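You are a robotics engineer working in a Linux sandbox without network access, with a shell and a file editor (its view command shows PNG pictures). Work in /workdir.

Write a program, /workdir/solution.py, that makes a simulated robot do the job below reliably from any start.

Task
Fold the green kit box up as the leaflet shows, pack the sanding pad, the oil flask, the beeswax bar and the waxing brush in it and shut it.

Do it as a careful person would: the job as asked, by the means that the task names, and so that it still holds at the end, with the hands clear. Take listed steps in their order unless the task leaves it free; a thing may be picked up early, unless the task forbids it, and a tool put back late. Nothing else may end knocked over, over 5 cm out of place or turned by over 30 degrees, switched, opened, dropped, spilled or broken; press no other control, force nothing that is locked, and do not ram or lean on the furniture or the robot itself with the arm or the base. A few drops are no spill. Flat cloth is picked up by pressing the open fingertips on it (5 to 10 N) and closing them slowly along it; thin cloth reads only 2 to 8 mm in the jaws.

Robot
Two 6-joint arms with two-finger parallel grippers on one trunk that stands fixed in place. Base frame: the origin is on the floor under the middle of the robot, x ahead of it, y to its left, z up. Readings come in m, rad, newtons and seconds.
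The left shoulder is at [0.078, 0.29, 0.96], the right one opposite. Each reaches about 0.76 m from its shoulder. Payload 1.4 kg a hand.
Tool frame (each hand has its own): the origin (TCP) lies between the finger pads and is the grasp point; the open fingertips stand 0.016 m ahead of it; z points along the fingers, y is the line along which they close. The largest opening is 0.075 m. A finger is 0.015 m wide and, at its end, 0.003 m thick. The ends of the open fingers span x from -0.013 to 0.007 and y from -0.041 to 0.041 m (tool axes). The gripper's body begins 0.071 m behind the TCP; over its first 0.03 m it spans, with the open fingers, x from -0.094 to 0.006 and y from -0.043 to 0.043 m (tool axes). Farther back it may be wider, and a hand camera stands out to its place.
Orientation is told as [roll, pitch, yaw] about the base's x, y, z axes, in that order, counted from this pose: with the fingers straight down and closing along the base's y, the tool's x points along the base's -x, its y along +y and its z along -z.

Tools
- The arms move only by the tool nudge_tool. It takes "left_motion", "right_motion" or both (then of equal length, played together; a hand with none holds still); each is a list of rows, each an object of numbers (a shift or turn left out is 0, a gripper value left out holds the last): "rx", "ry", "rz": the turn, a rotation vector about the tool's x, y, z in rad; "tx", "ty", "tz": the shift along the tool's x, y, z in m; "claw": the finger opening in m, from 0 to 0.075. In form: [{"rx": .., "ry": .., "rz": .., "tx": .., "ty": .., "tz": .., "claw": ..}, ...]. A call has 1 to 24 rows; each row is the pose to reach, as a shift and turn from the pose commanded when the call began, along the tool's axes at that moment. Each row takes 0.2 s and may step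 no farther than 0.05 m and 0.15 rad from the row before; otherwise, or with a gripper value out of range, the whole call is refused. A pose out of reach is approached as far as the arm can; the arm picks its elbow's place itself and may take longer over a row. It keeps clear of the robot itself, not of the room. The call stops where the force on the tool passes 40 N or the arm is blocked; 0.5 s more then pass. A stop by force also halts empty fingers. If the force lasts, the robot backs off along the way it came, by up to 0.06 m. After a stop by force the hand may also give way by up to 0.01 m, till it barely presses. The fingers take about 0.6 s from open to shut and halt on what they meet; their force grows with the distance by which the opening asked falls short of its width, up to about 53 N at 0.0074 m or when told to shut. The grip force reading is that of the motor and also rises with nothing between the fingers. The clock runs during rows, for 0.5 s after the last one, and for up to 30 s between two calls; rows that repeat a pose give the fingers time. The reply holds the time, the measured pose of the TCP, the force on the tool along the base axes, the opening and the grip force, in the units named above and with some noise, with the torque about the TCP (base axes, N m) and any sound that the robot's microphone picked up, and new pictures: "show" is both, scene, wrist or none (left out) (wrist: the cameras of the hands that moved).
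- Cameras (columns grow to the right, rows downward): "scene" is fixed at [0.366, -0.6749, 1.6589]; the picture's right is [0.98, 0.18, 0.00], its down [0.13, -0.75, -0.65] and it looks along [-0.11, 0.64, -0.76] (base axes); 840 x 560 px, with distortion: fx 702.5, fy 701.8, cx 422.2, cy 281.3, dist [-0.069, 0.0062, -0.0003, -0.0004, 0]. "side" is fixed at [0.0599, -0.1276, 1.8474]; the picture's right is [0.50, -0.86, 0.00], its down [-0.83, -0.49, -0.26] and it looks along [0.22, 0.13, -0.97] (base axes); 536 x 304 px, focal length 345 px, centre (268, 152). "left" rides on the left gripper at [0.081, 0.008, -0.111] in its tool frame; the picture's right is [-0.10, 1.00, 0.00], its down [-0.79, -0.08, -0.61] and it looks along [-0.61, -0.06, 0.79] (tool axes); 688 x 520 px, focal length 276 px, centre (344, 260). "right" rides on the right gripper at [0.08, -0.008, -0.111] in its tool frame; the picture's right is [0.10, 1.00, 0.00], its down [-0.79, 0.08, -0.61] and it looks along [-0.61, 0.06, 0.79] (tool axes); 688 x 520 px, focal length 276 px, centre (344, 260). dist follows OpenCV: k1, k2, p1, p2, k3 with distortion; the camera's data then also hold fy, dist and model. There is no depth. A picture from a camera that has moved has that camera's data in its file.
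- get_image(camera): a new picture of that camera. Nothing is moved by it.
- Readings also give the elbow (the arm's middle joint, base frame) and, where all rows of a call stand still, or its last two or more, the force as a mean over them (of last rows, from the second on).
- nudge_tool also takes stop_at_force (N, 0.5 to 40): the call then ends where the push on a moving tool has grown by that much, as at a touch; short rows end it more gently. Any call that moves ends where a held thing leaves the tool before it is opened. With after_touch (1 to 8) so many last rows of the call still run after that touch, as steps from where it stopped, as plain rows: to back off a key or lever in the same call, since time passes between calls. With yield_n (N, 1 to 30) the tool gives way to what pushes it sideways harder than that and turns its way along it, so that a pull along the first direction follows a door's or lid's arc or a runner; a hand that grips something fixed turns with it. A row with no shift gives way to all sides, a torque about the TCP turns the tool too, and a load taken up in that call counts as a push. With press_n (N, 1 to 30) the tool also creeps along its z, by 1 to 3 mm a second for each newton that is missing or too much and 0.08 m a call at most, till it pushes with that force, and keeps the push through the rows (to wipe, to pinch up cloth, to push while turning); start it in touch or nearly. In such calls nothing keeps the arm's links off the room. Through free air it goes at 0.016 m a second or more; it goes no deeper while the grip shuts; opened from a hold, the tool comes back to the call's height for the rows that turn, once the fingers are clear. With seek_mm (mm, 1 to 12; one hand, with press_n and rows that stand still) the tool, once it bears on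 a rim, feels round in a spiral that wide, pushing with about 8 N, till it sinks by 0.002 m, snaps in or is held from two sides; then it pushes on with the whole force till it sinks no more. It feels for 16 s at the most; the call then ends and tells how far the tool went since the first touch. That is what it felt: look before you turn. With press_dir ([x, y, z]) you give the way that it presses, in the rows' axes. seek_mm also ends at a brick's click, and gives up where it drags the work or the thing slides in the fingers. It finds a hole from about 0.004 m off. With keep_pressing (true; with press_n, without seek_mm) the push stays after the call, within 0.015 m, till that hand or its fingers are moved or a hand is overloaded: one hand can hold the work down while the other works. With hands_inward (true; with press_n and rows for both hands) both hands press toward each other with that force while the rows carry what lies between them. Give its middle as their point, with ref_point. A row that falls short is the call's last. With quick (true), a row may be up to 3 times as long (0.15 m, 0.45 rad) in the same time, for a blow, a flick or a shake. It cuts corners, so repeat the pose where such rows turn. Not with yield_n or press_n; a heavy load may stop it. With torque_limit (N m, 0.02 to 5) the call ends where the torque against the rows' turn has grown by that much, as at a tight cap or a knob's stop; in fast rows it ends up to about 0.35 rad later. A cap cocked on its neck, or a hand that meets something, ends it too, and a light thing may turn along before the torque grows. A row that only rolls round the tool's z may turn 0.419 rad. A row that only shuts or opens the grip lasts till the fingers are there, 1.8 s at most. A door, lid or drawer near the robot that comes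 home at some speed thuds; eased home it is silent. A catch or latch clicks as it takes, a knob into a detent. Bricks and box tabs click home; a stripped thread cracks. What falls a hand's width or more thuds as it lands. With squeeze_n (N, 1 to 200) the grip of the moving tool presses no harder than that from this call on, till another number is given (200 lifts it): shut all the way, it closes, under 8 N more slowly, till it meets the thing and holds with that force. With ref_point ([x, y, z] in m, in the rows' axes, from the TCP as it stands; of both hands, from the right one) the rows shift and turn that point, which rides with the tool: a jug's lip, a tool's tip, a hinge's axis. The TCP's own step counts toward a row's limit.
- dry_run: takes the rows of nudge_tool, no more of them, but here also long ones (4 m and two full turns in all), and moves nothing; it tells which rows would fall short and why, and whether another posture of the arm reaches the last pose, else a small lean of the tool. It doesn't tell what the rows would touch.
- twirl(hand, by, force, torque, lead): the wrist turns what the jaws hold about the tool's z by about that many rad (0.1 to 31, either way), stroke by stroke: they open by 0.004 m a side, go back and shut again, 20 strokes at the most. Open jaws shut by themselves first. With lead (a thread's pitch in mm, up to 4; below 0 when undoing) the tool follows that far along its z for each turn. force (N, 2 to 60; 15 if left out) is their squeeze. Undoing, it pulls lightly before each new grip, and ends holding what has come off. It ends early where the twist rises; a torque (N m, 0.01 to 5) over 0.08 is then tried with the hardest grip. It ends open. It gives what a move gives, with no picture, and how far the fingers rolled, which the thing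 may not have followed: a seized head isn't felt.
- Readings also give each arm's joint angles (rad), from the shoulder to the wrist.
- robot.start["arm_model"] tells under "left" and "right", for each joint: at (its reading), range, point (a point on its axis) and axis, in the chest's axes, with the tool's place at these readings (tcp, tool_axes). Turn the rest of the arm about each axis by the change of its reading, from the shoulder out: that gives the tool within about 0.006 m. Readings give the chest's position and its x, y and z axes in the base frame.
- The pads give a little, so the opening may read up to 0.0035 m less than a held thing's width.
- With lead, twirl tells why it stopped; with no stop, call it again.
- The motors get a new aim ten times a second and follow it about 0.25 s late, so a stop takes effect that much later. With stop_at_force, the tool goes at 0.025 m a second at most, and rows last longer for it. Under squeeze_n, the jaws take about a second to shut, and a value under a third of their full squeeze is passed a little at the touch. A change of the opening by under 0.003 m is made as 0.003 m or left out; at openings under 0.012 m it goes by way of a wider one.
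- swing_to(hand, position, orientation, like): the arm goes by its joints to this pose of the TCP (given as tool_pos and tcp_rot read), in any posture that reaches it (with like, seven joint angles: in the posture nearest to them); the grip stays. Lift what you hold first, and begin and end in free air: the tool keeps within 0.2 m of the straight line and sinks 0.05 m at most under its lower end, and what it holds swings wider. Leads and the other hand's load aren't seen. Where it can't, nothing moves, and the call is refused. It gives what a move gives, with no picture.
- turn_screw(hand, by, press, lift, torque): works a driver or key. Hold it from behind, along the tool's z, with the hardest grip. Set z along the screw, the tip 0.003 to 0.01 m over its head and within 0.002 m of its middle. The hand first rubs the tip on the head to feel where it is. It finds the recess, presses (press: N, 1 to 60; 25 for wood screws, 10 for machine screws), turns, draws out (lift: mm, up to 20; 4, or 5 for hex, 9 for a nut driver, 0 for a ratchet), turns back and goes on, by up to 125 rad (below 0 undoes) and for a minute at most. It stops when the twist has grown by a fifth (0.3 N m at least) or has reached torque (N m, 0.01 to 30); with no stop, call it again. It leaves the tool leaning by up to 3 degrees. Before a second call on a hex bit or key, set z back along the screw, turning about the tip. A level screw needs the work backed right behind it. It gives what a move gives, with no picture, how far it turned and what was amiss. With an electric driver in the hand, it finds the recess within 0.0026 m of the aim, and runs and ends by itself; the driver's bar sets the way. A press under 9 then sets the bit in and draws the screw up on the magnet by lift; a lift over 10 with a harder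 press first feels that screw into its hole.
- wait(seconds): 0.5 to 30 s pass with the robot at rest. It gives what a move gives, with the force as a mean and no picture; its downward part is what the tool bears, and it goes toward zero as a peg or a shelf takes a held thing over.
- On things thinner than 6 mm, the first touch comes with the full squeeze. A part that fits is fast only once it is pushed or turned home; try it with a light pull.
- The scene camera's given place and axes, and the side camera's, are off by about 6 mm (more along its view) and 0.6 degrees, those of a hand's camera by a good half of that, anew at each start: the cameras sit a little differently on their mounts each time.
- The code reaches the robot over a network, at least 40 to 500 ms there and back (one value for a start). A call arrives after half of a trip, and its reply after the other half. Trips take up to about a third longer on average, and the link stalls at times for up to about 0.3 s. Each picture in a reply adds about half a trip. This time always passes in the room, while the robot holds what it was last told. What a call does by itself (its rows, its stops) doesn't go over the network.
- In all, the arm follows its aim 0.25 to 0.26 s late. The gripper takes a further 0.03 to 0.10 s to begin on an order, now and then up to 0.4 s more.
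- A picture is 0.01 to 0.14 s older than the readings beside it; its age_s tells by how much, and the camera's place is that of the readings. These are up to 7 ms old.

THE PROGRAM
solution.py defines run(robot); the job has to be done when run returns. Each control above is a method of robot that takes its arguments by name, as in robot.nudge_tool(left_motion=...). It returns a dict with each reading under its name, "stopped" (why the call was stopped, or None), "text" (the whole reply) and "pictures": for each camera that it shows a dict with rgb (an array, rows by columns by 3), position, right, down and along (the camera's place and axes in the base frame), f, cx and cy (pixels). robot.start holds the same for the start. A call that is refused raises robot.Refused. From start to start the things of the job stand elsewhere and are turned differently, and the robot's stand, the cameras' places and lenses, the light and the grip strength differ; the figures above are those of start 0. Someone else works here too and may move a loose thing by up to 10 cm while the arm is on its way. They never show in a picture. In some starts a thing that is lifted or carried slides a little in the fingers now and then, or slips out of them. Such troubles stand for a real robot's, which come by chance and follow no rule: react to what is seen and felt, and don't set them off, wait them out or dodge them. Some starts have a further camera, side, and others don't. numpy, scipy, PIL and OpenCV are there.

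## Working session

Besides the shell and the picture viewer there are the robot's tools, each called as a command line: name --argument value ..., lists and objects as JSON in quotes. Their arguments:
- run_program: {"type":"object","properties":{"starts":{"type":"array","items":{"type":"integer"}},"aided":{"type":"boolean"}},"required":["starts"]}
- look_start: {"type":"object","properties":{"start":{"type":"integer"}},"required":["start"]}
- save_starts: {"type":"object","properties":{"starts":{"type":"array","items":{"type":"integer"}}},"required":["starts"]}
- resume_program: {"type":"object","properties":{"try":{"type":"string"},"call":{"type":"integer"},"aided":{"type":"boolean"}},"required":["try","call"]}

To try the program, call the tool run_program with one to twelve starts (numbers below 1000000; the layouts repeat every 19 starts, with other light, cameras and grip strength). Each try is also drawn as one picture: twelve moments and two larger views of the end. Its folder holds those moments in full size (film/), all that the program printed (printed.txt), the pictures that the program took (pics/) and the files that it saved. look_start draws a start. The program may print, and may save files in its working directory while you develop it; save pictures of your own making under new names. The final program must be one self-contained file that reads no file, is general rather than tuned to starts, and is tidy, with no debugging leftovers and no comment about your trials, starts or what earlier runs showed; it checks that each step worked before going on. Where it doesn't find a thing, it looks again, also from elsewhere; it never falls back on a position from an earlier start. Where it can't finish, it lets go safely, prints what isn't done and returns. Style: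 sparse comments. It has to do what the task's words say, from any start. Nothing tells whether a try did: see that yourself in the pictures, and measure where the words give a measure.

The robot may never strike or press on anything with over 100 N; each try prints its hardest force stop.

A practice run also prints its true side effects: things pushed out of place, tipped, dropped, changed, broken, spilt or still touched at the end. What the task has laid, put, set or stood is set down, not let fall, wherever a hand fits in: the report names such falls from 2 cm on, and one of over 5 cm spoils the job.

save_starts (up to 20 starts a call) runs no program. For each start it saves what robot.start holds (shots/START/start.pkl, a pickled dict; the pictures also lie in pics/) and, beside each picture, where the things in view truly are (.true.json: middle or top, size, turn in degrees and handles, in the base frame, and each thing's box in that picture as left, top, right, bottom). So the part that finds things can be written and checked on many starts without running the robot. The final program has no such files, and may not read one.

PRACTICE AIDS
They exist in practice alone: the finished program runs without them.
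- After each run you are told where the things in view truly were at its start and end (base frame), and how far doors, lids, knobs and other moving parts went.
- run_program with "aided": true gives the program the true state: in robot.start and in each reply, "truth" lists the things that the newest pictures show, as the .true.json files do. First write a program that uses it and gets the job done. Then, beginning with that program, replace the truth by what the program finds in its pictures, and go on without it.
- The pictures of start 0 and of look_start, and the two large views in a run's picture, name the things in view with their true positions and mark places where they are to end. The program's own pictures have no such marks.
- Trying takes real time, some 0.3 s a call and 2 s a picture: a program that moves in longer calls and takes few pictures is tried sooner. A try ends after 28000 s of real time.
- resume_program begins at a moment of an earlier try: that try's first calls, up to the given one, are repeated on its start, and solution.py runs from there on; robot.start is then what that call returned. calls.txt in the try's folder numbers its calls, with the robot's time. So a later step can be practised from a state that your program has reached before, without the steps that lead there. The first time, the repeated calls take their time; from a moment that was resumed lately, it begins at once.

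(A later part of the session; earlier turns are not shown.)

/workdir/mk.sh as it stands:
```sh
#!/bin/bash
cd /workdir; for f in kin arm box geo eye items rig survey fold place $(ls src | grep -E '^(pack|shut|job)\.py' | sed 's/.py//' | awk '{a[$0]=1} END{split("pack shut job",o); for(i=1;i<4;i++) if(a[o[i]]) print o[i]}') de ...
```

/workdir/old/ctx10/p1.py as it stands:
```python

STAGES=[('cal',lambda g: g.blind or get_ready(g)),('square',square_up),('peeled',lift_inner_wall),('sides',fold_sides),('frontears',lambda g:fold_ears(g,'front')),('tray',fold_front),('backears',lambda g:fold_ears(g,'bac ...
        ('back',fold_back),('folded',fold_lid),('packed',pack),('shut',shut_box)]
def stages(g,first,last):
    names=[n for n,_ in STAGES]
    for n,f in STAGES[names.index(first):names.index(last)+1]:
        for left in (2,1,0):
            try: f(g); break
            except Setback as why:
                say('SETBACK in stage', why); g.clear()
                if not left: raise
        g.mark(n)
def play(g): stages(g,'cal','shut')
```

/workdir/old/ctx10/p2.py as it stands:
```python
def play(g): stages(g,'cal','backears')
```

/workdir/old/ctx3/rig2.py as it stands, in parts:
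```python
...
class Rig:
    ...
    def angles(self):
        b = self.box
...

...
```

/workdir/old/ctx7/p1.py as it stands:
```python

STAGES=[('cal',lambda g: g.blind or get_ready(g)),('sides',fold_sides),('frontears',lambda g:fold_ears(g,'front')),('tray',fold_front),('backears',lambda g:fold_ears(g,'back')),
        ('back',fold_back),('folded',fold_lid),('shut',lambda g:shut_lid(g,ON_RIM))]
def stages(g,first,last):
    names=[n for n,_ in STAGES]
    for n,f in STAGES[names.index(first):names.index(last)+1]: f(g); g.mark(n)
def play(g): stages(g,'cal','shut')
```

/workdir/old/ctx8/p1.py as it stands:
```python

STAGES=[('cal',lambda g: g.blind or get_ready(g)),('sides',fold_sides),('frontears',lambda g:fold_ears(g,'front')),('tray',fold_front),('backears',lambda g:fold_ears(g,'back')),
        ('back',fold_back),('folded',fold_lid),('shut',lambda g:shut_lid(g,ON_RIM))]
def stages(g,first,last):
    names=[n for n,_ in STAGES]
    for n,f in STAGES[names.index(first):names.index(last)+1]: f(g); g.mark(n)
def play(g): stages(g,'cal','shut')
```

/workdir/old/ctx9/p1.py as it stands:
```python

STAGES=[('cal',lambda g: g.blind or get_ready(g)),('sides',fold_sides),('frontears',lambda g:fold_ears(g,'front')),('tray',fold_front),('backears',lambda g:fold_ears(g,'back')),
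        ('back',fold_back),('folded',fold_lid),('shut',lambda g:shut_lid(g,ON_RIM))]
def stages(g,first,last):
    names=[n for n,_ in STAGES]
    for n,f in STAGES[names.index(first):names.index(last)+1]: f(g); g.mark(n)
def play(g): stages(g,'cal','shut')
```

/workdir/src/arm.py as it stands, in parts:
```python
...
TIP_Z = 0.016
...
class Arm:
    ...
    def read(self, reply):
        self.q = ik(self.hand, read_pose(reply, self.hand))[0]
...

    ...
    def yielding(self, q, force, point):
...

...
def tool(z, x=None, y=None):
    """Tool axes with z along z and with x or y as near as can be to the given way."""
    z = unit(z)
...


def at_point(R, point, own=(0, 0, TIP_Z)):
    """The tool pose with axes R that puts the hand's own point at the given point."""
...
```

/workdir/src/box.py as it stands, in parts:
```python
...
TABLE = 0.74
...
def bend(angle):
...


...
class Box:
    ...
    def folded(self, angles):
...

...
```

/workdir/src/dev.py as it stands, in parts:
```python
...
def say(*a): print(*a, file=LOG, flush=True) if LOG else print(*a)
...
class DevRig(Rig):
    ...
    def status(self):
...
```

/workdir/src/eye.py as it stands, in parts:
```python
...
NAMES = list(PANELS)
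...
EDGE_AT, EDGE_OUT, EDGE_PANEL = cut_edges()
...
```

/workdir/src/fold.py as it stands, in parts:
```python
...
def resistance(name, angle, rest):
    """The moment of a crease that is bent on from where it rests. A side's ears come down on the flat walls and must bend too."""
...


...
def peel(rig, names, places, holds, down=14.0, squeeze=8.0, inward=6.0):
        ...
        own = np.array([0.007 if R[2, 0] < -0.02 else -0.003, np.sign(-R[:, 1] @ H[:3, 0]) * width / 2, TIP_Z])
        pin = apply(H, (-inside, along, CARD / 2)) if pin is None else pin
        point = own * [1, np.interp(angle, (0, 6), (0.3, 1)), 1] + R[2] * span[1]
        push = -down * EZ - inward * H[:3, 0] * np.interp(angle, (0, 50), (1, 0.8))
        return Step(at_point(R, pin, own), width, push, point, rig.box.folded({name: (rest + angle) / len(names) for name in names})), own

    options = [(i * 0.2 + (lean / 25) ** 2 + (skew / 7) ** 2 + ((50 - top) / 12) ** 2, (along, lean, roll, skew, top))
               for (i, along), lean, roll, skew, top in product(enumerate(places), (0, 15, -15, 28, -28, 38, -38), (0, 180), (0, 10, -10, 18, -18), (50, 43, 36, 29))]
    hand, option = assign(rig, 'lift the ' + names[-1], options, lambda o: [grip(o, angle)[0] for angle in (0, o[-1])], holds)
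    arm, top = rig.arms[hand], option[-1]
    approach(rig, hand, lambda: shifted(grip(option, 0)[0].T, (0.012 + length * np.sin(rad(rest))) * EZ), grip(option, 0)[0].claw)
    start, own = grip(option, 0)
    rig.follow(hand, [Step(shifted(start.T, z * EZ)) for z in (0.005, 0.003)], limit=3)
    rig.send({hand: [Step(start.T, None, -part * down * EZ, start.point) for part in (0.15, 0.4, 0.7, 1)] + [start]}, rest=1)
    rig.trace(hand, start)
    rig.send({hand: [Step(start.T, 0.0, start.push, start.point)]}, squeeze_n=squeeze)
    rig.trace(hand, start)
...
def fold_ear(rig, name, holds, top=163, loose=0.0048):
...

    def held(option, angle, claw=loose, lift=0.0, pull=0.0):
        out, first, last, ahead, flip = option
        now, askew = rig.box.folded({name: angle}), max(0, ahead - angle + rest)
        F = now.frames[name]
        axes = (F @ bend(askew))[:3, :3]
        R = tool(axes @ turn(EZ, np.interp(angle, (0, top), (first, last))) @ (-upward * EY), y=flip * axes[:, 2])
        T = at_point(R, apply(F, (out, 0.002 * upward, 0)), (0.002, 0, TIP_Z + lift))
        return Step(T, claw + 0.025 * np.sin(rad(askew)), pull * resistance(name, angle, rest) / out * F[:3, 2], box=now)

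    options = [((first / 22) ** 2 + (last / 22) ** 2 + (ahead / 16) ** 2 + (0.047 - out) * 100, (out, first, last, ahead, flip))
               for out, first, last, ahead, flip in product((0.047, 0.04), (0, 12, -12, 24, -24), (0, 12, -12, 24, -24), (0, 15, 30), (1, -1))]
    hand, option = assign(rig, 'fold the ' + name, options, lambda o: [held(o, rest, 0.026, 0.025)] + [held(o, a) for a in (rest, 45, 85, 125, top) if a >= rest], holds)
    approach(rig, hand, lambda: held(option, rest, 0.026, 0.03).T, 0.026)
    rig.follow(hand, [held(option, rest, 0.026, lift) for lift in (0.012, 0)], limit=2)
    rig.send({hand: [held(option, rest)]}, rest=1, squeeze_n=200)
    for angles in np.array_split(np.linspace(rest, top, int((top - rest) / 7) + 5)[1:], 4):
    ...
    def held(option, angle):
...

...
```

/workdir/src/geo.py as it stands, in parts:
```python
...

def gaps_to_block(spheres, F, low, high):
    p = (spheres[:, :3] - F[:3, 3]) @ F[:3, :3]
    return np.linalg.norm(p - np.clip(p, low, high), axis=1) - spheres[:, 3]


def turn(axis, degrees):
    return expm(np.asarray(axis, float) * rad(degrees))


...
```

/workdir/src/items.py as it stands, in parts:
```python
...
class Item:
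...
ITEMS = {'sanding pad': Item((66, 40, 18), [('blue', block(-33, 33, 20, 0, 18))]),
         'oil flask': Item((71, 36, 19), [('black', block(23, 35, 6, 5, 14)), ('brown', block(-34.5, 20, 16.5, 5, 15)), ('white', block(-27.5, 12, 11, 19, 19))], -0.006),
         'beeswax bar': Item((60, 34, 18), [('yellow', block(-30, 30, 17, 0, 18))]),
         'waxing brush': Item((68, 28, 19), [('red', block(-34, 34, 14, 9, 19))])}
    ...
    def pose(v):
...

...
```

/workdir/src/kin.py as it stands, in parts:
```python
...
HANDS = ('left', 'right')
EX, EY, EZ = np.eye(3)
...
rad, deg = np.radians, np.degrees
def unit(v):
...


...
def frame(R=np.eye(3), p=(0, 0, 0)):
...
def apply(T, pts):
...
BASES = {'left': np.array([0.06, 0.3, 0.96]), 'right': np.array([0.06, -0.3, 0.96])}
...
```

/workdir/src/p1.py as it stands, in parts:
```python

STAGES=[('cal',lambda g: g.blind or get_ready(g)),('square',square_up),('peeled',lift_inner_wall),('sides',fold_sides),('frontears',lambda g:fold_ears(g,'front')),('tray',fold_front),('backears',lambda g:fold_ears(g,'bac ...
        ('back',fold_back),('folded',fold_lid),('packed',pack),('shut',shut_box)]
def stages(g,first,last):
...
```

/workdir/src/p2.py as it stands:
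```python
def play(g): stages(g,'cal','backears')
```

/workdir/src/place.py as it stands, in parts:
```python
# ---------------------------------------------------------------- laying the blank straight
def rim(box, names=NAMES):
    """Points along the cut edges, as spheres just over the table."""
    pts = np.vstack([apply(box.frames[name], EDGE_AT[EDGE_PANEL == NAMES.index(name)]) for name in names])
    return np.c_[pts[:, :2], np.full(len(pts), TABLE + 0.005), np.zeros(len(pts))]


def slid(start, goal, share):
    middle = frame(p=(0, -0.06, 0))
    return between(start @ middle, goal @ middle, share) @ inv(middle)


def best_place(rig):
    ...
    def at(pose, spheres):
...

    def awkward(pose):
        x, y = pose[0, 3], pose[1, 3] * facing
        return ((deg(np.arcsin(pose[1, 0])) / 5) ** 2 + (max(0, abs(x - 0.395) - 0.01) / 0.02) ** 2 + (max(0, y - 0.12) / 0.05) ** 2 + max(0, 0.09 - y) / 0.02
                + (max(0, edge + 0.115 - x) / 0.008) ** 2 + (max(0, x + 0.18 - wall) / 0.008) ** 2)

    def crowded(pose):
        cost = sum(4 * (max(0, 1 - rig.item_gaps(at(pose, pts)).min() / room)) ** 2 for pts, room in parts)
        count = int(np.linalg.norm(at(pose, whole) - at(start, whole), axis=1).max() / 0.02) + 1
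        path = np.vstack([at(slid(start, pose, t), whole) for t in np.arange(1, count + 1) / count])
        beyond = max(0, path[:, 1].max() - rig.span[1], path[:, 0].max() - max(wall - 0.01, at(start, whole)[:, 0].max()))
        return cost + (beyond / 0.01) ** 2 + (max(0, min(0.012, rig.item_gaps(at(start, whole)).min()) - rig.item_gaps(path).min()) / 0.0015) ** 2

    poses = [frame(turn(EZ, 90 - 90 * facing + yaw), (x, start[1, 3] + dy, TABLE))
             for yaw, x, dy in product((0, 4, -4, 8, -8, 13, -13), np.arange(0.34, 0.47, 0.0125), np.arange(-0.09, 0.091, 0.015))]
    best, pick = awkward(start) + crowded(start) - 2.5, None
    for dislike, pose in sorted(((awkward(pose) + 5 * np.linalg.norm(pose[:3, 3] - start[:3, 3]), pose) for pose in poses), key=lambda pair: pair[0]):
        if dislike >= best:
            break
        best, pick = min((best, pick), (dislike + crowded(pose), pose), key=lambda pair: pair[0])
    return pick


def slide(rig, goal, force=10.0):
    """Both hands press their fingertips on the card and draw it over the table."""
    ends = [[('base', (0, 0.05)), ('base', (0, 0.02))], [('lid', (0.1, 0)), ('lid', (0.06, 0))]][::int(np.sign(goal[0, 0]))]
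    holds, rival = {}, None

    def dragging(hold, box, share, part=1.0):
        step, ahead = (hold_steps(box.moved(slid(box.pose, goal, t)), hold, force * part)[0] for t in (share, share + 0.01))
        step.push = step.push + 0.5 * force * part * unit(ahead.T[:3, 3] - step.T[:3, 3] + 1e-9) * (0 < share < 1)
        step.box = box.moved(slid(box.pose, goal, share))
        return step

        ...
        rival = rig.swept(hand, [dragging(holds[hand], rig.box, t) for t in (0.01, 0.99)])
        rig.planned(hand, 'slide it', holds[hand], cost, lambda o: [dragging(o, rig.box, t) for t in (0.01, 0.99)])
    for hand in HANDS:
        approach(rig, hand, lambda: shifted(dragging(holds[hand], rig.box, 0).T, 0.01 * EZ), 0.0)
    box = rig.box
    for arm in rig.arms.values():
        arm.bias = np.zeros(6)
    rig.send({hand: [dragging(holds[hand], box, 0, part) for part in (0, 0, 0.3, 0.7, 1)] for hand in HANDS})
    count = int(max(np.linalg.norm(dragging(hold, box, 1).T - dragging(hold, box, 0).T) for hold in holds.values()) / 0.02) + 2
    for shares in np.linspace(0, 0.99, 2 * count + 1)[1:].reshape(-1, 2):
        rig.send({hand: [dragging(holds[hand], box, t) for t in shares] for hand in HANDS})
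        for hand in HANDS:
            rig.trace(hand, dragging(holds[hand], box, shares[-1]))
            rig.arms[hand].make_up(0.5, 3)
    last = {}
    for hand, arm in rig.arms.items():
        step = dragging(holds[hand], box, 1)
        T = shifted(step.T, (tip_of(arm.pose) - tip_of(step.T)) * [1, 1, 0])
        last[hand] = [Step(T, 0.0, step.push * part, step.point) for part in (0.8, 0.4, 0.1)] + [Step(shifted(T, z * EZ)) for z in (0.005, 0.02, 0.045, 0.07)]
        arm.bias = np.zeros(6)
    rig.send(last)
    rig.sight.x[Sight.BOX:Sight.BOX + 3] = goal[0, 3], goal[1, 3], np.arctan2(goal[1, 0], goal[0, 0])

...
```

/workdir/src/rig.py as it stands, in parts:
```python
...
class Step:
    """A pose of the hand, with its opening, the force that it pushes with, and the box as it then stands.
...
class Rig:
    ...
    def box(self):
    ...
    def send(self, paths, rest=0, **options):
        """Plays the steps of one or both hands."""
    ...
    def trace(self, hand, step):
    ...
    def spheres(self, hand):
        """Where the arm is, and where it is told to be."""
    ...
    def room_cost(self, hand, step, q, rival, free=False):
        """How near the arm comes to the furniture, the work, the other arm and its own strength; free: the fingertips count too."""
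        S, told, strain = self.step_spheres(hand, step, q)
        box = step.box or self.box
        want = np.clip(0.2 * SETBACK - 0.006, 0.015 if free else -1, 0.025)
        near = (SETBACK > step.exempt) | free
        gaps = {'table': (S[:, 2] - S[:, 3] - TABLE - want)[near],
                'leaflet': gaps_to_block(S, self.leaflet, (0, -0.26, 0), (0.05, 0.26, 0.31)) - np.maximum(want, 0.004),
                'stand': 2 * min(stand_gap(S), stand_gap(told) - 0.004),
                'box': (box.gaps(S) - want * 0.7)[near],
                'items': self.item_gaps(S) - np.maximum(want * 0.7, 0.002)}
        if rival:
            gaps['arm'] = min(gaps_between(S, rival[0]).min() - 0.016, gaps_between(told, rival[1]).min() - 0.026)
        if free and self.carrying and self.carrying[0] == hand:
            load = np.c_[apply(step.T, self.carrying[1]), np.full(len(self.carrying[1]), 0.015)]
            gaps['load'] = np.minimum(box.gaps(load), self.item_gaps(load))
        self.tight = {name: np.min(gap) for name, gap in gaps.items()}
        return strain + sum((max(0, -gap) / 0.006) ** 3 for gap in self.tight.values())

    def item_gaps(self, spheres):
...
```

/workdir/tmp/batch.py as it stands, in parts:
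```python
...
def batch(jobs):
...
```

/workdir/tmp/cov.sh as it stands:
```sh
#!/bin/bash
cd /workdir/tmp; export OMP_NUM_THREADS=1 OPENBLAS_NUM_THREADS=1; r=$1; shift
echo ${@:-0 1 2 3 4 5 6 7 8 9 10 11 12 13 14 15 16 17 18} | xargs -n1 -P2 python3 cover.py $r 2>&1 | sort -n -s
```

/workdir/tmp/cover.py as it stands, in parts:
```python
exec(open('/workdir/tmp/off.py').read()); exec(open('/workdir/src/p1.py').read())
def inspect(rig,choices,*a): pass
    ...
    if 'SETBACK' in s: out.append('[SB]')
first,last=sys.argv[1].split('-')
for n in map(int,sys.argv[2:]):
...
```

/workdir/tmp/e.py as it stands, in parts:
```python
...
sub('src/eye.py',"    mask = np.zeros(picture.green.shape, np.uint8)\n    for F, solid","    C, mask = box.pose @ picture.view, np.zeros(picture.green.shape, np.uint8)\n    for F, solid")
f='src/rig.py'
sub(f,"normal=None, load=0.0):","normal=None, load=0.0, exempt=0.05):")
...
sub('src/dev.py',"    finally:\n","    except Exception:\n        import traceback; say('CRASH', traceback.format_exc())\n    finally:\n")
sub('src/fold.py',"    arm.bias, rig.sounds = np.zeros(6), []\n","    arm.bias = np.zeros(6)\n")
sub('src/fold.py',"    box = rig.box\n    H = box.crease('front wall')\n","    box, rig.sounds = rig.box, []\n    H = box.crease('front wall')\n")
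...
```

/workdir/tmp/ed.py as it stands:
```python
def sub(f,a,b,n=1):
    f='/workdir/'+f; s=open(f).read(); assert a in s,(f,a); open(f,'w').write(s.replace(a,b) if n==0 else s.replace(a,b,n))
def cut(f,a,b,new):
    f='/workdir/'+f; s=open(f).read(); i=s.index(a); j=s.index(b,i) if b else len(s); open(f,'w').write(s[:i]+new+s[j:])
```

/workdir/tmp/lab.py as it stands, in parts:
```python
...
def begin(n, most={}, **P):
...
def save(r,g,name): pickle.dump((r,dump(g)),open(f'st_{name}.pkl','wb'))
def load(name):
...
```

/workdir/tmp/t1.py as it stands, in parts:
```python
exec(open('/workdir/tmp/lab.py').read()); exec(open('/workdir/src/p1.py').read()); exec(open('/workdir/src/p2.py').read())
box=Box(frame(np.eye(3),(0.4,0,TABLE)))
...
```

```bash
cd /workdir; python3 - <<'E'
import sys; sys.path.insert(0,'tmp')
from ed import *
cut('src/geo.py','def gaps_to_block','def turn','''def gaps_to_block(spheres, F, low, high):
    p = (spheres[:, :3] - F[:3, 3]) @ F[:3, :3]
    beyond = np.maximum(low - p, p - high)
    return np.linalg.norm(np.maximum(beyond, 0), axis=1) + np.minimum(beyond.max(1), 0) - spheres[:, 3]


''')
sub('src/rig.py',"(0, -0.26, 0), (0.05, 0.26, 0.31)","(0, -0.2, 0), (0.05, 0.23, 0.31)")
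cut('src/fold.py','    def held(option, angle, claw=loose','    hand, option = assign','''    def held(option, angle, claw=loose, lift=0.0, pull=0.0):
        out, toward, lean, aslant, more, ahead, flip = option
        now, askew = rig.box.folded({name: angle}), max(0, ahead - angle + rest)
        F = now.frames[name]
        axes, point = (F @ bend(askew))[:3, :3], apply(F, (out, 0.002 * upward, 0))
        way = lean * unit((point - BASES[toward]) * [1, 1, 0]) @ axes
        across = np.clip(way[2], -aslant, aslant)
        axes = axes @ turn(EZ, upward * (way[0] + more)) @ turn(EX, -upward * across)
        T = at_point(tool(-upward * axes[:, 1], y=flip * axes[:, 2]), point, (0.002, 0, TIP_Z + lift))
        return Step(T, claw + 0.025 * np.sin(rad(askew + abs(across))), pull * resistance(name, angle, rest) / out * F[:3, 2], box=now)

    leans = [(HANDS[0], 0, 0)] + list(product(HANDS, (14, 24, 33), (0, 10)))
    options = [((lean / 20) ** 2 + (aslant / 5) ** 2 + (more / 16) ** 2 + (ahead / 16) ** 2 + (0.047 - out) * 100, (out, toward, lean, aslant, more, ahead, flip))
               for out, (toward, lean, aslant), more, ahead, flip in product((0.047, 0.04), leans, (0, 12, -12), (0, 15, 30), (1, -1))]
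''')
cut('src/place.py','def rim(','def slid','''def rim(box, names=NAMES):
    """Points along the cut edges, as spheres just over the table."""
    pts = np.vstack([apply(box.frames[name], EDGE_AT[EDGE_PANEL == NAMES.index(name)]) for name in names])
    return np.c_[pts[:, :2], np.full(len(pts), TABLE + 0.009), np.zeros(len(pts))]


''')
cut('src/place.py','    def awkward','    poses = ','''    def awkward(pose):
        x, y = pose[0, 3], pose[1, 3] * facing
        least = 0.125 if rig.box.angles['front wall'] > 45 else 0.06
        return ((deg(np.arcsin(pose[1, 0])) / 5) ** 2 + (max(0, abs(x - 0.395) - 0.01) / 0.02) ** 2 + (max(0, y - 0.15) / 0.04) ** 2 + max(0, least - y) / 0.012
                + (max(0, edge + 0.115 - x) / 0.008) ** 2 + (max(0, x + 0.18 - wall) / 0.008) ** 2)

    def clearances(spheres):
        return np.array([gaps_to_block(spheres, F, ITEMS[name].low, ITEMS[name].high).min() for name, F in rig.items.items()])

    def crowded(pose):
        cost = sum(4 * (max(0, 1 - rig.item_gaps(at(pose, pts)).min() / room)) ** 2 for pts, room in parts)
        count = int(np.linalg.norm(at(pose, whole) - at(start, whole), axis=1).max() / 0.012) + 1
        path = np.vstack([at(slid(start, pose, t), whole) for t in np.arange(1, count + 1) / count])
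        beyond = max(0, path[:, 1].max() - rig.span[1], path[:, 0].max() - max(wall - 0.01, at(start, whole)[:, 0].max()))
        bumps = np.maximum(0, np.minimum(0.012, clearances(at(start, whole))) - clearances(path))
        return cost + (beyond / 0.01) ** 2 + ((bumps / 0.0015) ** 2).sum()

''')
sub('src/place.py',"np.arange(-0.09, 0.091, 0.015)","np.arange(-0.105, 0.11, 0.015)")
sub('src/place.py',"[('base', (0, 0.05)), ('base', (0, 0.02))]","[('base', (0, y)) for y in (0.05, 0.02, -0.01, -0.04)]")
sub('src/p1.py',"('tray',fold_front),","('tray',fold_front),('square2',square_up),")
E
./mk.sh p1; export OMP_NUM_THREADS=1 OPENBLAS_NUM_THREADS=1; time tmp/cov.sh square-backears 1 11 3 15 17 7 16 9
```

```text
1 21s G[415.  87.]0.0 Ls Rs L^iw L^ls Lls L^rs Lrs Lrfe Llfe Lfw G[403. 132.]0.0 Ls Rs Lrbe Llbe
3 27s G[428. 113.]0.0 Ls Rs L^iw L^ls Lls L^rs Lrs Lrfe Llfe Lfw Lrbe Llbe
7 44s G[340. 197.]-13.0 Ls Rs L^iw L^ls Lls L^rs Lrs:10 Lrfe Llfe Lfw G[353. 242.]-8.0 Ls Rs G[390. 227.]0.0 Ls Rs Lrbe Llbe
9 22s G[378.  64.]0.0 Ls Rs L^iw L^ls Lls R^rs Rrs Lrfe Llfe Lfw G[378. 139.]0.0 Ls Rs Lrbe Llbe
11 23s G[440. 142.]8.0 Ls Rs L^iw L^ls Lls L^rs Lrs Lrfe Llfe Lfw G[415. 202.]4.0 Ls Rs Lrbe Llbe
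15 40s G[403.  85.]0.0 Ls Rs L^iw L^ls Lls L^rs Rrs Lrfe Llfe Lfw G[403. 130.]0.0 Ls Rs T17 Lrbe Llbe
16 36s G[353. 111.]-13.0 Ls Rs L^iw L^ls Lls L^rs Lrs Lrfe Llfe Lfw G[365. 201.]-4.0 Ls Rs Lrbe Llbe
17 58s G[428.  30.]176.0 Ls Rs R^iw R^rs Rrs R^ls Rls Rlfe Rrfe Rfw G[428. -45.]180.0 Ls Rs Rlbe Lrbe
real	2m25.519s
user	3m51.296s
sys	0m6.263s
```

```bash
cd /workdir; cat > tmp/b2.py <<'E'
exec(open('/workdir/tmp/batch.py').read()); exec(open('/workdir/src/p1.py').read())
import json
def truth(n): return {x['name']:x for f in glob.glob(f'/workdir/shots/{n}/pics/*.true.json') for x in json.load(open(f))['things']}
import glob
def f(n,seed,last='backears'):
    r,g=begin(n,seed=seed); t_=truth(n)
    g.items={k:frame(turn(EZ,t_[k]['yaw']),(*t_[k]['centre'][:2],TABLE)) for k in ITEMS}; ys=np.r_[rim(g.box)[:,1],[F[1,3] for F in g.items.values()]]; g.span=ys.min(),ys.max()
    m=[]; g.mark=lambda k:(m.append(k),say('MARK',k,g.status()),save(r,g,f'{n}_{k}') if False else 0)
    try: stages(g,'square',last)
    except Trouble as e: m.append('TROUBLE '+str(e))
    return f'{m[-1]} {g.status()} t={g.time:.0f}'
batch([('w',f,int(n),int(n),dict(last=sys.argv[1])) for n in sys.argv[2:]])
E
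export OMP_NUM_THREADS=1 OPENBLAS_NUM_THREADS=1; time timeout 570 python3 tmp/b2.py backears 1 7; grep -v "^   " tmp/b_w_1.txt | cut -c1-170;  grep -v "^   " tmp/b_w_7.txt | cut -c1-170
```

```text
w n1 s1 backears fw=88 wt=81 iw=80 ls=89 lfe=89 lbe=89 rs=89 rfe=89 rbe=88 | 0.390 0.127 185 t=361
w n7 s7 backears fw=88 wt=79 iw=81 ls=88 lfe=89 lbe=85 rs=89 rfe=90 rbe=89 | 0.351 0.191 165 t=404
GOAL [402.5  67. ] 4.0  | 0.389 0.067 199 tilt 1
l slide it ('base', (0, 0.05), 149, 38, 180) cost 0.0 reach 0.0 {}
r slide it ('lid', (0.1, 0), -159, 28, 180) cost 0.5 reach 0.0 {}
GOAL [402.5  68.2] 4.0 lw=-2 | 0.391 0.068 198
l slide it ('base', (0, 0.05), 150, 38, 180) cost 0.0 reach 0.0 {}
r slide it ('lid', (0.1, 0), -159, 28, 180) cost 0.5 reach 0.0 {}
MARK square lw=-2 | 0.392 0.068 198
l lift the inner wall ((0, 15, 0, 0, 50), ('base', (0, -0.03), -115, 38, 90)) cost 1.0 reach 0.0 {}
=> 44 wt=10 iw=-2 lw=-2 | 0.391 0.071 198
l lift the inner wall ((-0.012, 15, 0, 0, 43), None) cost -1.9 reach 0.0 {}
=> 56 wt=12 lw=-2 | 0.390 0.072 198
MARK peeled wt=12 lw=-2 | 0.390 0.072 198
l lift the left side ((0.055, 0, 0, 0, 50), None) cost -2.4 reach 0.0 {}
=> 68 wt=12 ls=15 lw=-2 | 0.389 0.073 198
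l fold the left side ((0, 5, 15, 90), None) cost -1.9 reach 0.0 {}
=> 94 wt=12 ls=84 lw=-3 | 0.389 0.073 198
r lift the right side ((0.03, 15, 0, 0, 43), ('base', (0, 0.03), 128, 46, 270)) cost 1.7 reach 0.2 {}
=> 114 wt=12 ls=83 rs=11 | 0.384 0.075 198
r fold the right side ((0.055, -5, 30, 0), None) cost 0.1 reach 0.0 {}
=> 141 wt=13 ls=83 rs=80 | 0.385 0.075 198
MARK sides wt=13 ls=83 rs=80 | 0.385 0.075 198
l fold the right front ear ((0.04, 'left', 0, 0, 0, 30, -1), ('lid', (0.09, 0), -157, 38, 180)) cost 5.7 reach 0.9 {'stand': -4}
=> 160 wt=13 ls=83 rs=77 rfe=90 | 0.385 0.075 198
l fold the left front ear ((0.047, 'left', 0, 0, 0, 0, -1), None) cost -3.0 reach 0.0 {}
=> 173 wt=13 ls=83 lfe=85 rs=77 rfe=90 | 0.385 0.075 197
MARK frontears wt=13 ls=83 lfe=85 rs=77 rfe=90 | 0.385 0.075 197
l fold the front wall (((0.055), -15, -12, 0, 28, 22), ('base', (0, -0.03), -134, 28, 135)) cost 1.7 reach 0.0 {'box': -6}
  SOUND ['sound: click']
MARK rolled fw=91 wt=90 iw=92 ls=90 lfe=90 rs=91 rfe=90 | 0.385 0.075 198
MARK tray fw=88 wt=82 iw=81 ls=89 lfe=90 rs=89 rfe=90 | 0.385 0.075 198
GOAL [390.  133.3] 0.0 fw=88 wt=82 iw=81 ls=89 lfe=90 rs=89 rfe=90 | 0.385 0.075 198
l slide it ('base', (0, 0.02), 147, 38, 180) cost 0.4 reach 0.0 {'box': 0, 'arm': -24}
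r slide it ('lid', (0.1, 0), -158, 38, 180) cost 0.0 reach 0.0 {}
  TRAVEL left cost 46
  TRAVEL right cost 17
MARK square2 fw=88 wt=82 iw=81 ls=89 lfe=90 rs=89 rfe=90 | 0.390 0.127 185
l fold the right back ear ((0.047, 'left', 0, 0, 0, 0, 1), ('lid', (0.09, 0), -129, 46, 135)) cost 0.2 reach 0.1 {}
=> 266 fw=88 wt=82 iw=80 ls=89 lfe=90 rs=89 rfe=89 rbe=88 | 0.390 0.127 185
l fold the left back ear ((0.047, 'left', 0, 0, 0, 15, 1), None) cost -1.6 reach 0.5 {}
=> 279 fw=88 wt=81 iw=80 ls=89 lfe=89 lbe=89 rs=89 rfe=89 rbe=88 | 0.390 0.127 185
MARK backears fw=88 wt=81 iw=80 ls=89 lfe=89 lbe=89 rs=89 rfe=89 rbe=88 | 0.390 0.127 185
GOAL [340. 194.] -13.0  | 0.386 0.179 151
l slide it ('base', (0, 0.05), 128, 38, 180) cost 0.5 reach 0.0 {}
r slide it ('lid', (0.1, 0), -88, 38, 180) cost 0.4 reach 0.0 {}
GOAL [340.  187.9] -13.0  | 0.368 0.189 160
l slide it ('base', (0, 0.05), 129, 38, 270) cost 0.7 reach 0.0 {}
r slide it ('lid', (0.1, 0), -90, 38, 180) cost 0.4 reach 0.0 {}
MARK square  | 0.349 0.186 165
l lift the inner wall ((0, 0, 0, 0, 43), ('base', (0, -0.03), -82, 38, 90)) cost 0.6 reach 0.0 {}
=> 44 wt=2 | 0.349 0.187 165
l lift the inner wall ((0, -15, 0, 0, 43), None) cost -2.3 reach 0.0 {}
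=> 56 wt=4 | 0.349 0.188 165
l lift the inner wall ((0.012, -15, 0, 0, 50), None) cost -2.0 reach 0.0 {}
=> 68 wt=8 | 0.350 0.189 164
l lift the inner wall ((0.012, -15, 0, 0, 43), None) cost -1.6 reach 0.0 {}
=> 80 wt=8 | 0.350 0.190 164
l lift the inner wall ((0, 0, 0, 0, 50), None) cost -2.6 reach 0.0 {}
=> 92 wt=8 | 0.350 0.190 164
MARK peeled wt=8 | 0.350 0.190 164
l lift the left side ((0.055, 15, 180, 0, 50), None) cost -2.0 reach 0.0 {}
=> 105 wt=8 ls=13 | 0.348 0.191 165
l fold the left side ((0, -5, 0, 180), ('base', (0, -0.03), -161, 38, 225)) cost 1.2 reach 0.0 {}
=> 139 wt=9 ls=83 | 0.349 0.190 165
l lift the right side ((-0.055, -15, 0, 0, 43), ('base', (0, -0.03), -81, 38, 135)) cost 3.3 reach 0.0 {'stand': -6}
=> 158 wt=9 ls=83 rs=13 | 0.349 0.191 165
l fold the right side ((-0.03, 15, 0, 0), None) cost 4.3 reach 0.0 {'stand': -4}
=> 185 wt=10 ls=83 rs=79 | 0.349 0.191 165
MARK sides wt=10 ls=83 rs=79 | 0.349 0.191 165
l fold the right front ear ((0.04, 'left', 14, 0, -12, 0, -1), None) cost -0.7 reach 0.0 {'stand': -5, 'arm': -5}
=> 198 wt=10 ls=83 rs=74 rfe=88 | 0.349 0.191 165
l fold the left front ear ((0.047, 'left', 0, 0, 0, 0, -1), ('lid', (0.09, 0), -90, 38, 180)) cost 0.0 reach 0.0 {}
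=> 217 wt=10 ls=81 lfe=88 rs=74 rfe=88 | 0.349 0.191 165
MARK frontears wt=10 ls=81 lfe=88 rs=74 rfe=88 | 0.349 0.191 165
l fold the front wall (((0.055), -15, 0, 0, 28, 22), ('base', (0, -0.03), -101, 38, 135)) cost 1.9 reach 0.0 {'box': -6}
  SOUND ['sound: click']
MARK rolled fw=91 wt=84 iw=97 ls=90 lfe=90 rs=90 rfe=90 | 0.350 0.191 165
MARK tray fw=88 wt=80 iw=81 ls=89 lfe=90 rs=89 rfe=90 | 0.350 0.191 165
MARK square2 fw=88 wt=80 iw=81 ls=89 lfe=90 rs=89 rfe=90 | 0.350 0.191 165
l fold the right back ear ((0.047, 'left', 0, 0, 0, 15, 1), ('lid', (0.09, 0), -90, 38, 135)) cost 0.9 reach 0.0 {'stand': -4}
=> 292 fw=88 wt=80 iw=81 ls=89 lfe=90 rs=89 rfe=90 rbe=89 | 0.350 0.191 165
l fold the left back ear ((0.047, 'left', 0, 0, 12, 0, 1), None) cost -2.3 reach 0.0 {'arm': -3}
=> 305 fw=88 wt=79 iw=81 ls=88 lfe=89 lbe=85 rs=89 rfe=90 rbe=89 | 0.351 0.191 165
MARK backears fw=88 wt=79 iw=81 ls=88 lfe=89 lbe=85 rs=89 rfe=90 rbe=89 | 0.351 0.191 165
real	2m23.653s
user	4m22.139s
sys	0m0.379s
```

```bash
cd /workdir; head -24 tmp/b_w_1.txt | cut -c1-150;  head -24 tmp/b_w_7.txt | cut -c1-150; grep -n "mu\b\|MU\|0\.55\|0\.75" sim.py | head
```

```text
GOAL [402.5  67. ] 4.0  | 0.389 0.067 199 tilt 1
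l slide it ('base', (0, 0.05), 149, 38, 180) cost 0.0 reach 0.0 {}
r slide it ('lid', (0.1, 0), -159, 28, 180) cost 0.5 reach 0.0 {}
   5 l  err [-1.3 -0.8 -0.2] load [0.1 0.2 0.1] w -2/-1 g 45  | 0.389 0.067 199 tilt 1
   8 r  err [-1.  -0.2 -2.1] load [-0.3  0.1  0.9] w -2/-1 g 45  | 0.389 0.067 199 tilt 1
   10 l  err [-7.   1.2 -0. ] load [  7.9  -2.8 -14.6] w -2/0 g 45 lw=-2 | 0.389 0.067 199
   10 r  err [5.8 0.1 0.5] load [-6.6  0.2 -8. ] w -2/0 g 45 lw=-2 | 0.389 0.067 199
   11 l  err [-12.9   2.   -0.1] load [ 11.4  -5.9 -20.4] w -2/0 g 45 lw=-2 | 0.390 0.067 199
   11 r  err [2.8 0.1 0.6] load [-6.5  0.5 -8.2] w -2/0 g 45 lw=-2 | 0.390 0.067 199
   12 l  err [-18.7   3.2  -0.1] load [ 13.3  -8.  -23.9] w -2/0 g 45 lw=-2 | 0.390 0.068 199
   12 r  err [1.8 0.  0.6] load [-6.5  0.7 -8.3] w -2/0 g 45 lw=-2 | 0.390 0.068 199
   13 l  err [-24.4   4.8  -0.1] load [ 14.8  -9.8 -27.1] w -2/0 g 45 lw=-2 | 0.391 0.068 199
   13 r  err [1.4 0.  0.6] load [-6.4  1.  -8.3] w -2/0 g 45 lw=-2 | 0.391 0.068 199
GOAL [402.5  68.2] 4.0 lw=-2 | 0.391 0.068 198
l slide it ('base', (0, 0.05), 150, 38, 180) cost 0.0 reach 0.0 {}
r slide it ('lid', (0.1, 0), -159, 28, 180) cost 0.5 reach 0.0 {}
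   18 l  err [-0.8  0.4 -1.3] load [-0.4  0.5  1.2] w -2/-1 g 45 lw=-2 | 0.391 0.068 198
   21 r  err [-2.  -0.9 -1.4] load [-0.3  0.2  0.6] w -2/-1 g 45 lw=-2 | 0.391 0.068 198
   23 l  err [-6.6  0.9 -0. ] load [  7.7  -2.7 -14.2] w -2/0 g 45 lw=-2 | 0.391 0.068 198
   23 r  err [ 5.7 -0.5  0.5] load [-6.6  0.2 -8. ] w -2/0 g 45 lw=-2 | 0.391 0.068 198
   24 l  err [-11.9   1.8  -0.1] load [ 11.   -5.6 -19.7] w -2/0 g 45 lw=-2 | 0.391 0.068 198
   24 r  err [ 2.7 -0.4  0.5] load [-6.4  0.4 -8.3] w -2/0 g 45 lw=-2 | 0.391 0.068 198
   25 l  err [-17.1   3.1  -0.1] load [ 13.   -7.8 -23.3] w -2/0 g 45 lw=-2 | 0.392 0.068 198
   25 r  err [ 1.8 -0.   0.6] load [-6.5  0.7 -8.3] w -2/0 g 45 lw=-2 | 0.392 0.068 198
GOAL [340. 194.] -13.0  | 0.386 0.179 151
l slide it ('base', (0, 0.05), 128, 38, 180) cost 0.5 reach 0.0 {}
r slide it ('lid', (0.1, 0), -88, 38, 180) cost 0.4 reach 0.0 {}
   5 l  err [-0.2 -0.5 -0.2] load [-0.3  0.1  0.5] w -2/-1 g 45  | 0.386 0.179 151
   8 r  err [-1.1 -0.4 -1. ] load [ 0.3 -0.6  1.3] w -2/-1 g 45  | 0.386 0.179 151
   10 l  err [ 2.9 -0.3 -0.1] load [-6.8 -0.4 -7.5] w -2/0 g 45  | 0.383 0.180 152
   10 r  err [-2.  -0.4 -0.1] load [ 5.3 -1.3 -9.1] w -2/0 g 45  | 0.383 0.180 152
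   11 l  err [ 0.8 -0.4 -0.1] load [-6.3 -0.5 -8.1] w -2/0 g 45  | 0.379 0.182 154
   11 r  err [-0.9 -0.4 -0.1] load [ 5.3 -0.5 -9.4] w -2/0 g 45  | 0.379 0.182 154
   12 l  err [ 0.3 -0.4 -0.1] load [-6.3 -0.6 -8.1] w -2/0 g 45  | 0.375 0.184 156
   12 r  err [-0.4 -0.2 -0.1] load [ 5.2  0.5 -9.7] w -2/0 g 45  | 0.375 0.184 156
   13 l  err [ 0.1  0.2 -0. ] load [-6.3 -0.8 -8.1] w -2/0 g 45  | 0.372 0.186 158
   13 r  err [-0.9  0.3 -0.1] load [ 5.2  1.2 -9.7] w -2/0 g 45  | 0.372 0.186 158
   14 l  err [-0.2  0.9 -0.1] load [-6.1 -1.1 -8.2] w -2/0 g 45  | 0.368 0.189 160
   14 r  err [-0.7  1.  -0.1] load [ 5.   1.7 -9.5] w -2/0 g 45  | 0.368 0.189 160
GOAL [340.  187.9] -13.0  | 0.368 0.189 160
l slide it ('base', (0, 0.05), 129, 38, 270) cost 0.7 reach 0.0 {}
r slide it ('lid', (0.1, 0), -90, 38, 180) cost 0.4 reach 0.0 {}
   19 l  err [-1.2 -0.7 -0.5] load [-0.   0.   0.1] w -2/-1 g 45  | 0.368 0.189 160
   22 r  err [-1.7 -0.6 -1.8] load [ 0.3 -1.   2.1] w -2/-1 g 45  | 0.368 0.189 160
   24 l  err [4.6 1.5 0.4] load [-6.3 -0.8 -9. ] w -2/0 g 46  | 0.365 0.189 160
   24 r  err [-2.5  1.3 -0.2] load [ 2.8 -4.9 -9.2] w -2/0 g 45  | 0.365 0.189 160
   25 l  err [ 1.2 -0.1  0.4] load [-6.  -0.9 -9.2] w -2/0 g 46  | 0.355 0.187 163
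   25 r  err [-2.4 -0.7 -0.1] load [ 3.1 -4.9 -9.2] w -2/0 g 45  | 0.355 0.187 163
42:        s = f'<geom name="{name}" {g} mass="{area * 0.55}" friction="{P["card"]}" contype="1" conaffinity="7"/>'
81:        s.P = P = dict(dict(card=0.5, table=0.55, finger=0.8, My=1.3, k=6, top=178, noslip=2, ratio=0.56, seed=0, spread=0.25, strength={}), **P)
```

```bash
cd /workdir; python3 - <<'E'
import sys; sys.path.insert(0,'tmp')
from ed import *
cut('src/place.py','    count = int(max(np.linalg.norm(dragging','    last = {}','''    count = int(max(np.linalg.norm(dragging(hold, box, 1).T - dragging(hold, box, 0).T) for hold in holds.values()) / 0.012) + 2
    for share in np.r_[np.linspace(0, 0.99, count + 1)[1:], 0.99]:
        rig.send({hand: [dragging(holds[hand], box, share)] for hand in HANDS})
        for hand, arm in rig.arms.items():
            rig.trace(hand, dragging(holds[hand], box, share))
            arm.bias = arm.bias - arm.yielding(arm.q, (force + arm.load(arm.spring - arm.q)[2]) * EZ, (0, 0, TIP_Z))
''')
open('src/p2.py','w').write("def play(g): stages(g,'cal','square')\n")
E
./mk.sh p1 p2; export OMP_NUM_THREADS=1 OPENBLAS_NUM_THREADS=1; time timeout 570 python3 tmp/b2.py square 1 7;  head -34 tmp/b_w_1.txt | cut -c1-150
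cat > tmp/cover2.py <<'E'
s=open('/workdir/tmp/cover.py').read().replace("first,last=sys","STAGES[1]=('square',lambda g:None)\nfirst,last=sys").replace('cov_','cv2_')
exec(s)
E
(cd tmp; echo 0 1 2 3 4 5 6 7 8 9 10 11 12 13 14 15 16 17 18 | xargs -n1 -P2 python3 cover2.py square-tray > cov2.out 2>&1 &) 
```

```text
w n1 s1 square lw=-2 | 0.389 0.068 198 t=39
w n7 s7 square  | 0.353 0.189 163 t=42
GOAL [402.5  67. ] 4.0  | 0.389 0.067 199 tilt 1
l slide it ('base', (0, 0.05), 149, 38, 180) cost 0.0 reach 0.0 {}
r slide it ('lid', (0.1, 0), -159, 28, 180) cost 0.5 reach 0.0 {}
   5 l  err [-1.3 -0.8 -0.2] load [0.1 0.2 0.1] w -2/-1 g 45  | 0.389 0.067 199 tilt 1
   8 r  err [-1.  -0.2 -2.1] load [-0.3  0.1  0.9] w -2/-1 g 45  | 0.389 0.067 199 tilt 1
   10 l  err [-5.7  1.1  0. ] load [  7.3  -2.3 -13.7] w -2/0 g 45 lw=-2 | 0.389 0.067 199
   10 r  err [4.4 0.1 0.5] load [-6.   0.2 -8.7] w -2/0 g 45 lw=-2 | 0.389 0.067 199
   11 l  err [14.7  6.6  3.3] load [ 2.5 -2.  -5.9] w -2/0 g 45 lw=-2 | 0.389 0.067 199
   11 r  err [ 6.9 -0.1  0.5] load [-6.9  0.4 -8.8] w -2/0 g 45 lw=-2 | 0.389 0.067 199
   12 l  err [9.  8.6 0. ] load [  3.5  -2.8 -10.6] w -2/0 g 45 lw=-2 | 0.389 0.067 199
   12 r  err [ 8.1 -0.3  0.5] load [-7.3  0.6 -9.4] w -2/0 g 45 lw=-2 | 0.389 0.067 199
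   13 l  err [ 4.1  9.7 -0. ] load [  5.6  -4.6 -13.4] w -2/0 g 45 lw=-2 | 0.389 0.067 199
   13 r  err [ 8.7 -0.5  0.6] load [-7.5  0.9 -9.7] w -2/0 g 45 lw=-2 | 0.389 0.067 199
   14 l  err [12.7  1.9  3.4] load [ 2.2 -1.5 -4.9] w -2/0 g 45 lw=-2 | 0.389 0.067 199
   14 r  err [ 8.9 -0.7  0.6] load [-7.6  1.1 -9.9] w -2/0 g 45 lw=-2 | 0.389 0.067 199
   15 l  err [10.9  3.8  0. ] load [ 1.5 -0.7 -7.9] w -2/0 g 45 lw=-2 | 0.389 0.068 199
   15 r  err [ 8.5 -0.6  0.6] load [ -7.5   1.1 -10.1] w -2/0 g 45 lw=-2 | 0.389 0.068 199
GOAL [402.5  68.1] 4.0 lw=-2 | 0.389 0.068 199
l slide it ('base', (0, 0.05), 150, 38, 180) cost 0.0 reach 0.0 {}
r slide it ('lid', (0.1, 0), -159, 28, 180) cost 0.5 reach 0.0 {}
   20 l  err [-0.5  0.6 -1.3] load [-0.4  0.5  1.2] w -2/-1 g 45 lw=-2 | 0.389 0.068 199
   23 r  err [-2.  -0.9 -1.5] load [-0.3  0.2  0.7] w -2/-1 g 45 lw=-2 | 0.389 0.068 199
   25 l  err [-5.5  1.1 -0. ] load [  7.2  -2.5 -13.6] w -2/0 g 45 lw=-2 | 0.389 0.068 199
   25 r  err [ 4.2 -0.5  0.5] load [-5.9  0.1 -8.8] w -2/0 g 45 lw=-2 | 0.389 0.068 199
   26 l  err [14.4  5.1  3.9] load [ 2.5 -2.  -5.7] w -2/0 g 45 lw=-2 | 0.389 0.068 199
   26 r  err [ 6.8 -0.7  0.5] load [-6.9  0.3 -8.8] w -2/0 g 45 lw=-2 | 0.389 0.068 199
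   27 l  err [8.5 7.7 0. ] load [  3.3  -2.6 -10.4] w -2/0 g 45 lw=-2 | 0.389 0.068 199
   27 r  err [ 7.8 -0.7  0.5] load [-7.3  0.5 -9.5] w -2/0 g 45 lw=-2 | 0.389 0.068 199
   28 l  err [ 3.8  9.  -0. ] load [  5.5  -4.5 -13.5] w -2/0 g 45 lw=-2 | 0.389 0.068 198
   28 r  err [ 8.4 -0.6  0.6] load [-7.5  0.7 -9.7] w -2/0 g 45 lw=-2 | 0.389 0.068 198
   29 l  err [11.4  1.8  3. ] load [ 2.3 -1.6 -5.1] w -2/0 g 45 lw=-2 | 0.389 0.068 198
   29 r  err [ 8.8 -0.7  0.6] load [-7.5  1.  -9.8] w -2/0 g 45 lw=-2 | 0.389 0.068 198
   30 l  err [9.9 3.4 0. ] load [ 1.5 -0.8 -8. ] w -2/0 g 45 lw=-2 | 0.389 0.068 198
   30 r  err [ 8.2 -0.5  0.6] load [ -7.5   0.9 -10.1] w -2/0 g 45 lw=-2 | 0.389 0.068 198
real	0m24.839s
user	0m33.773s
sys	0m0.221s
```

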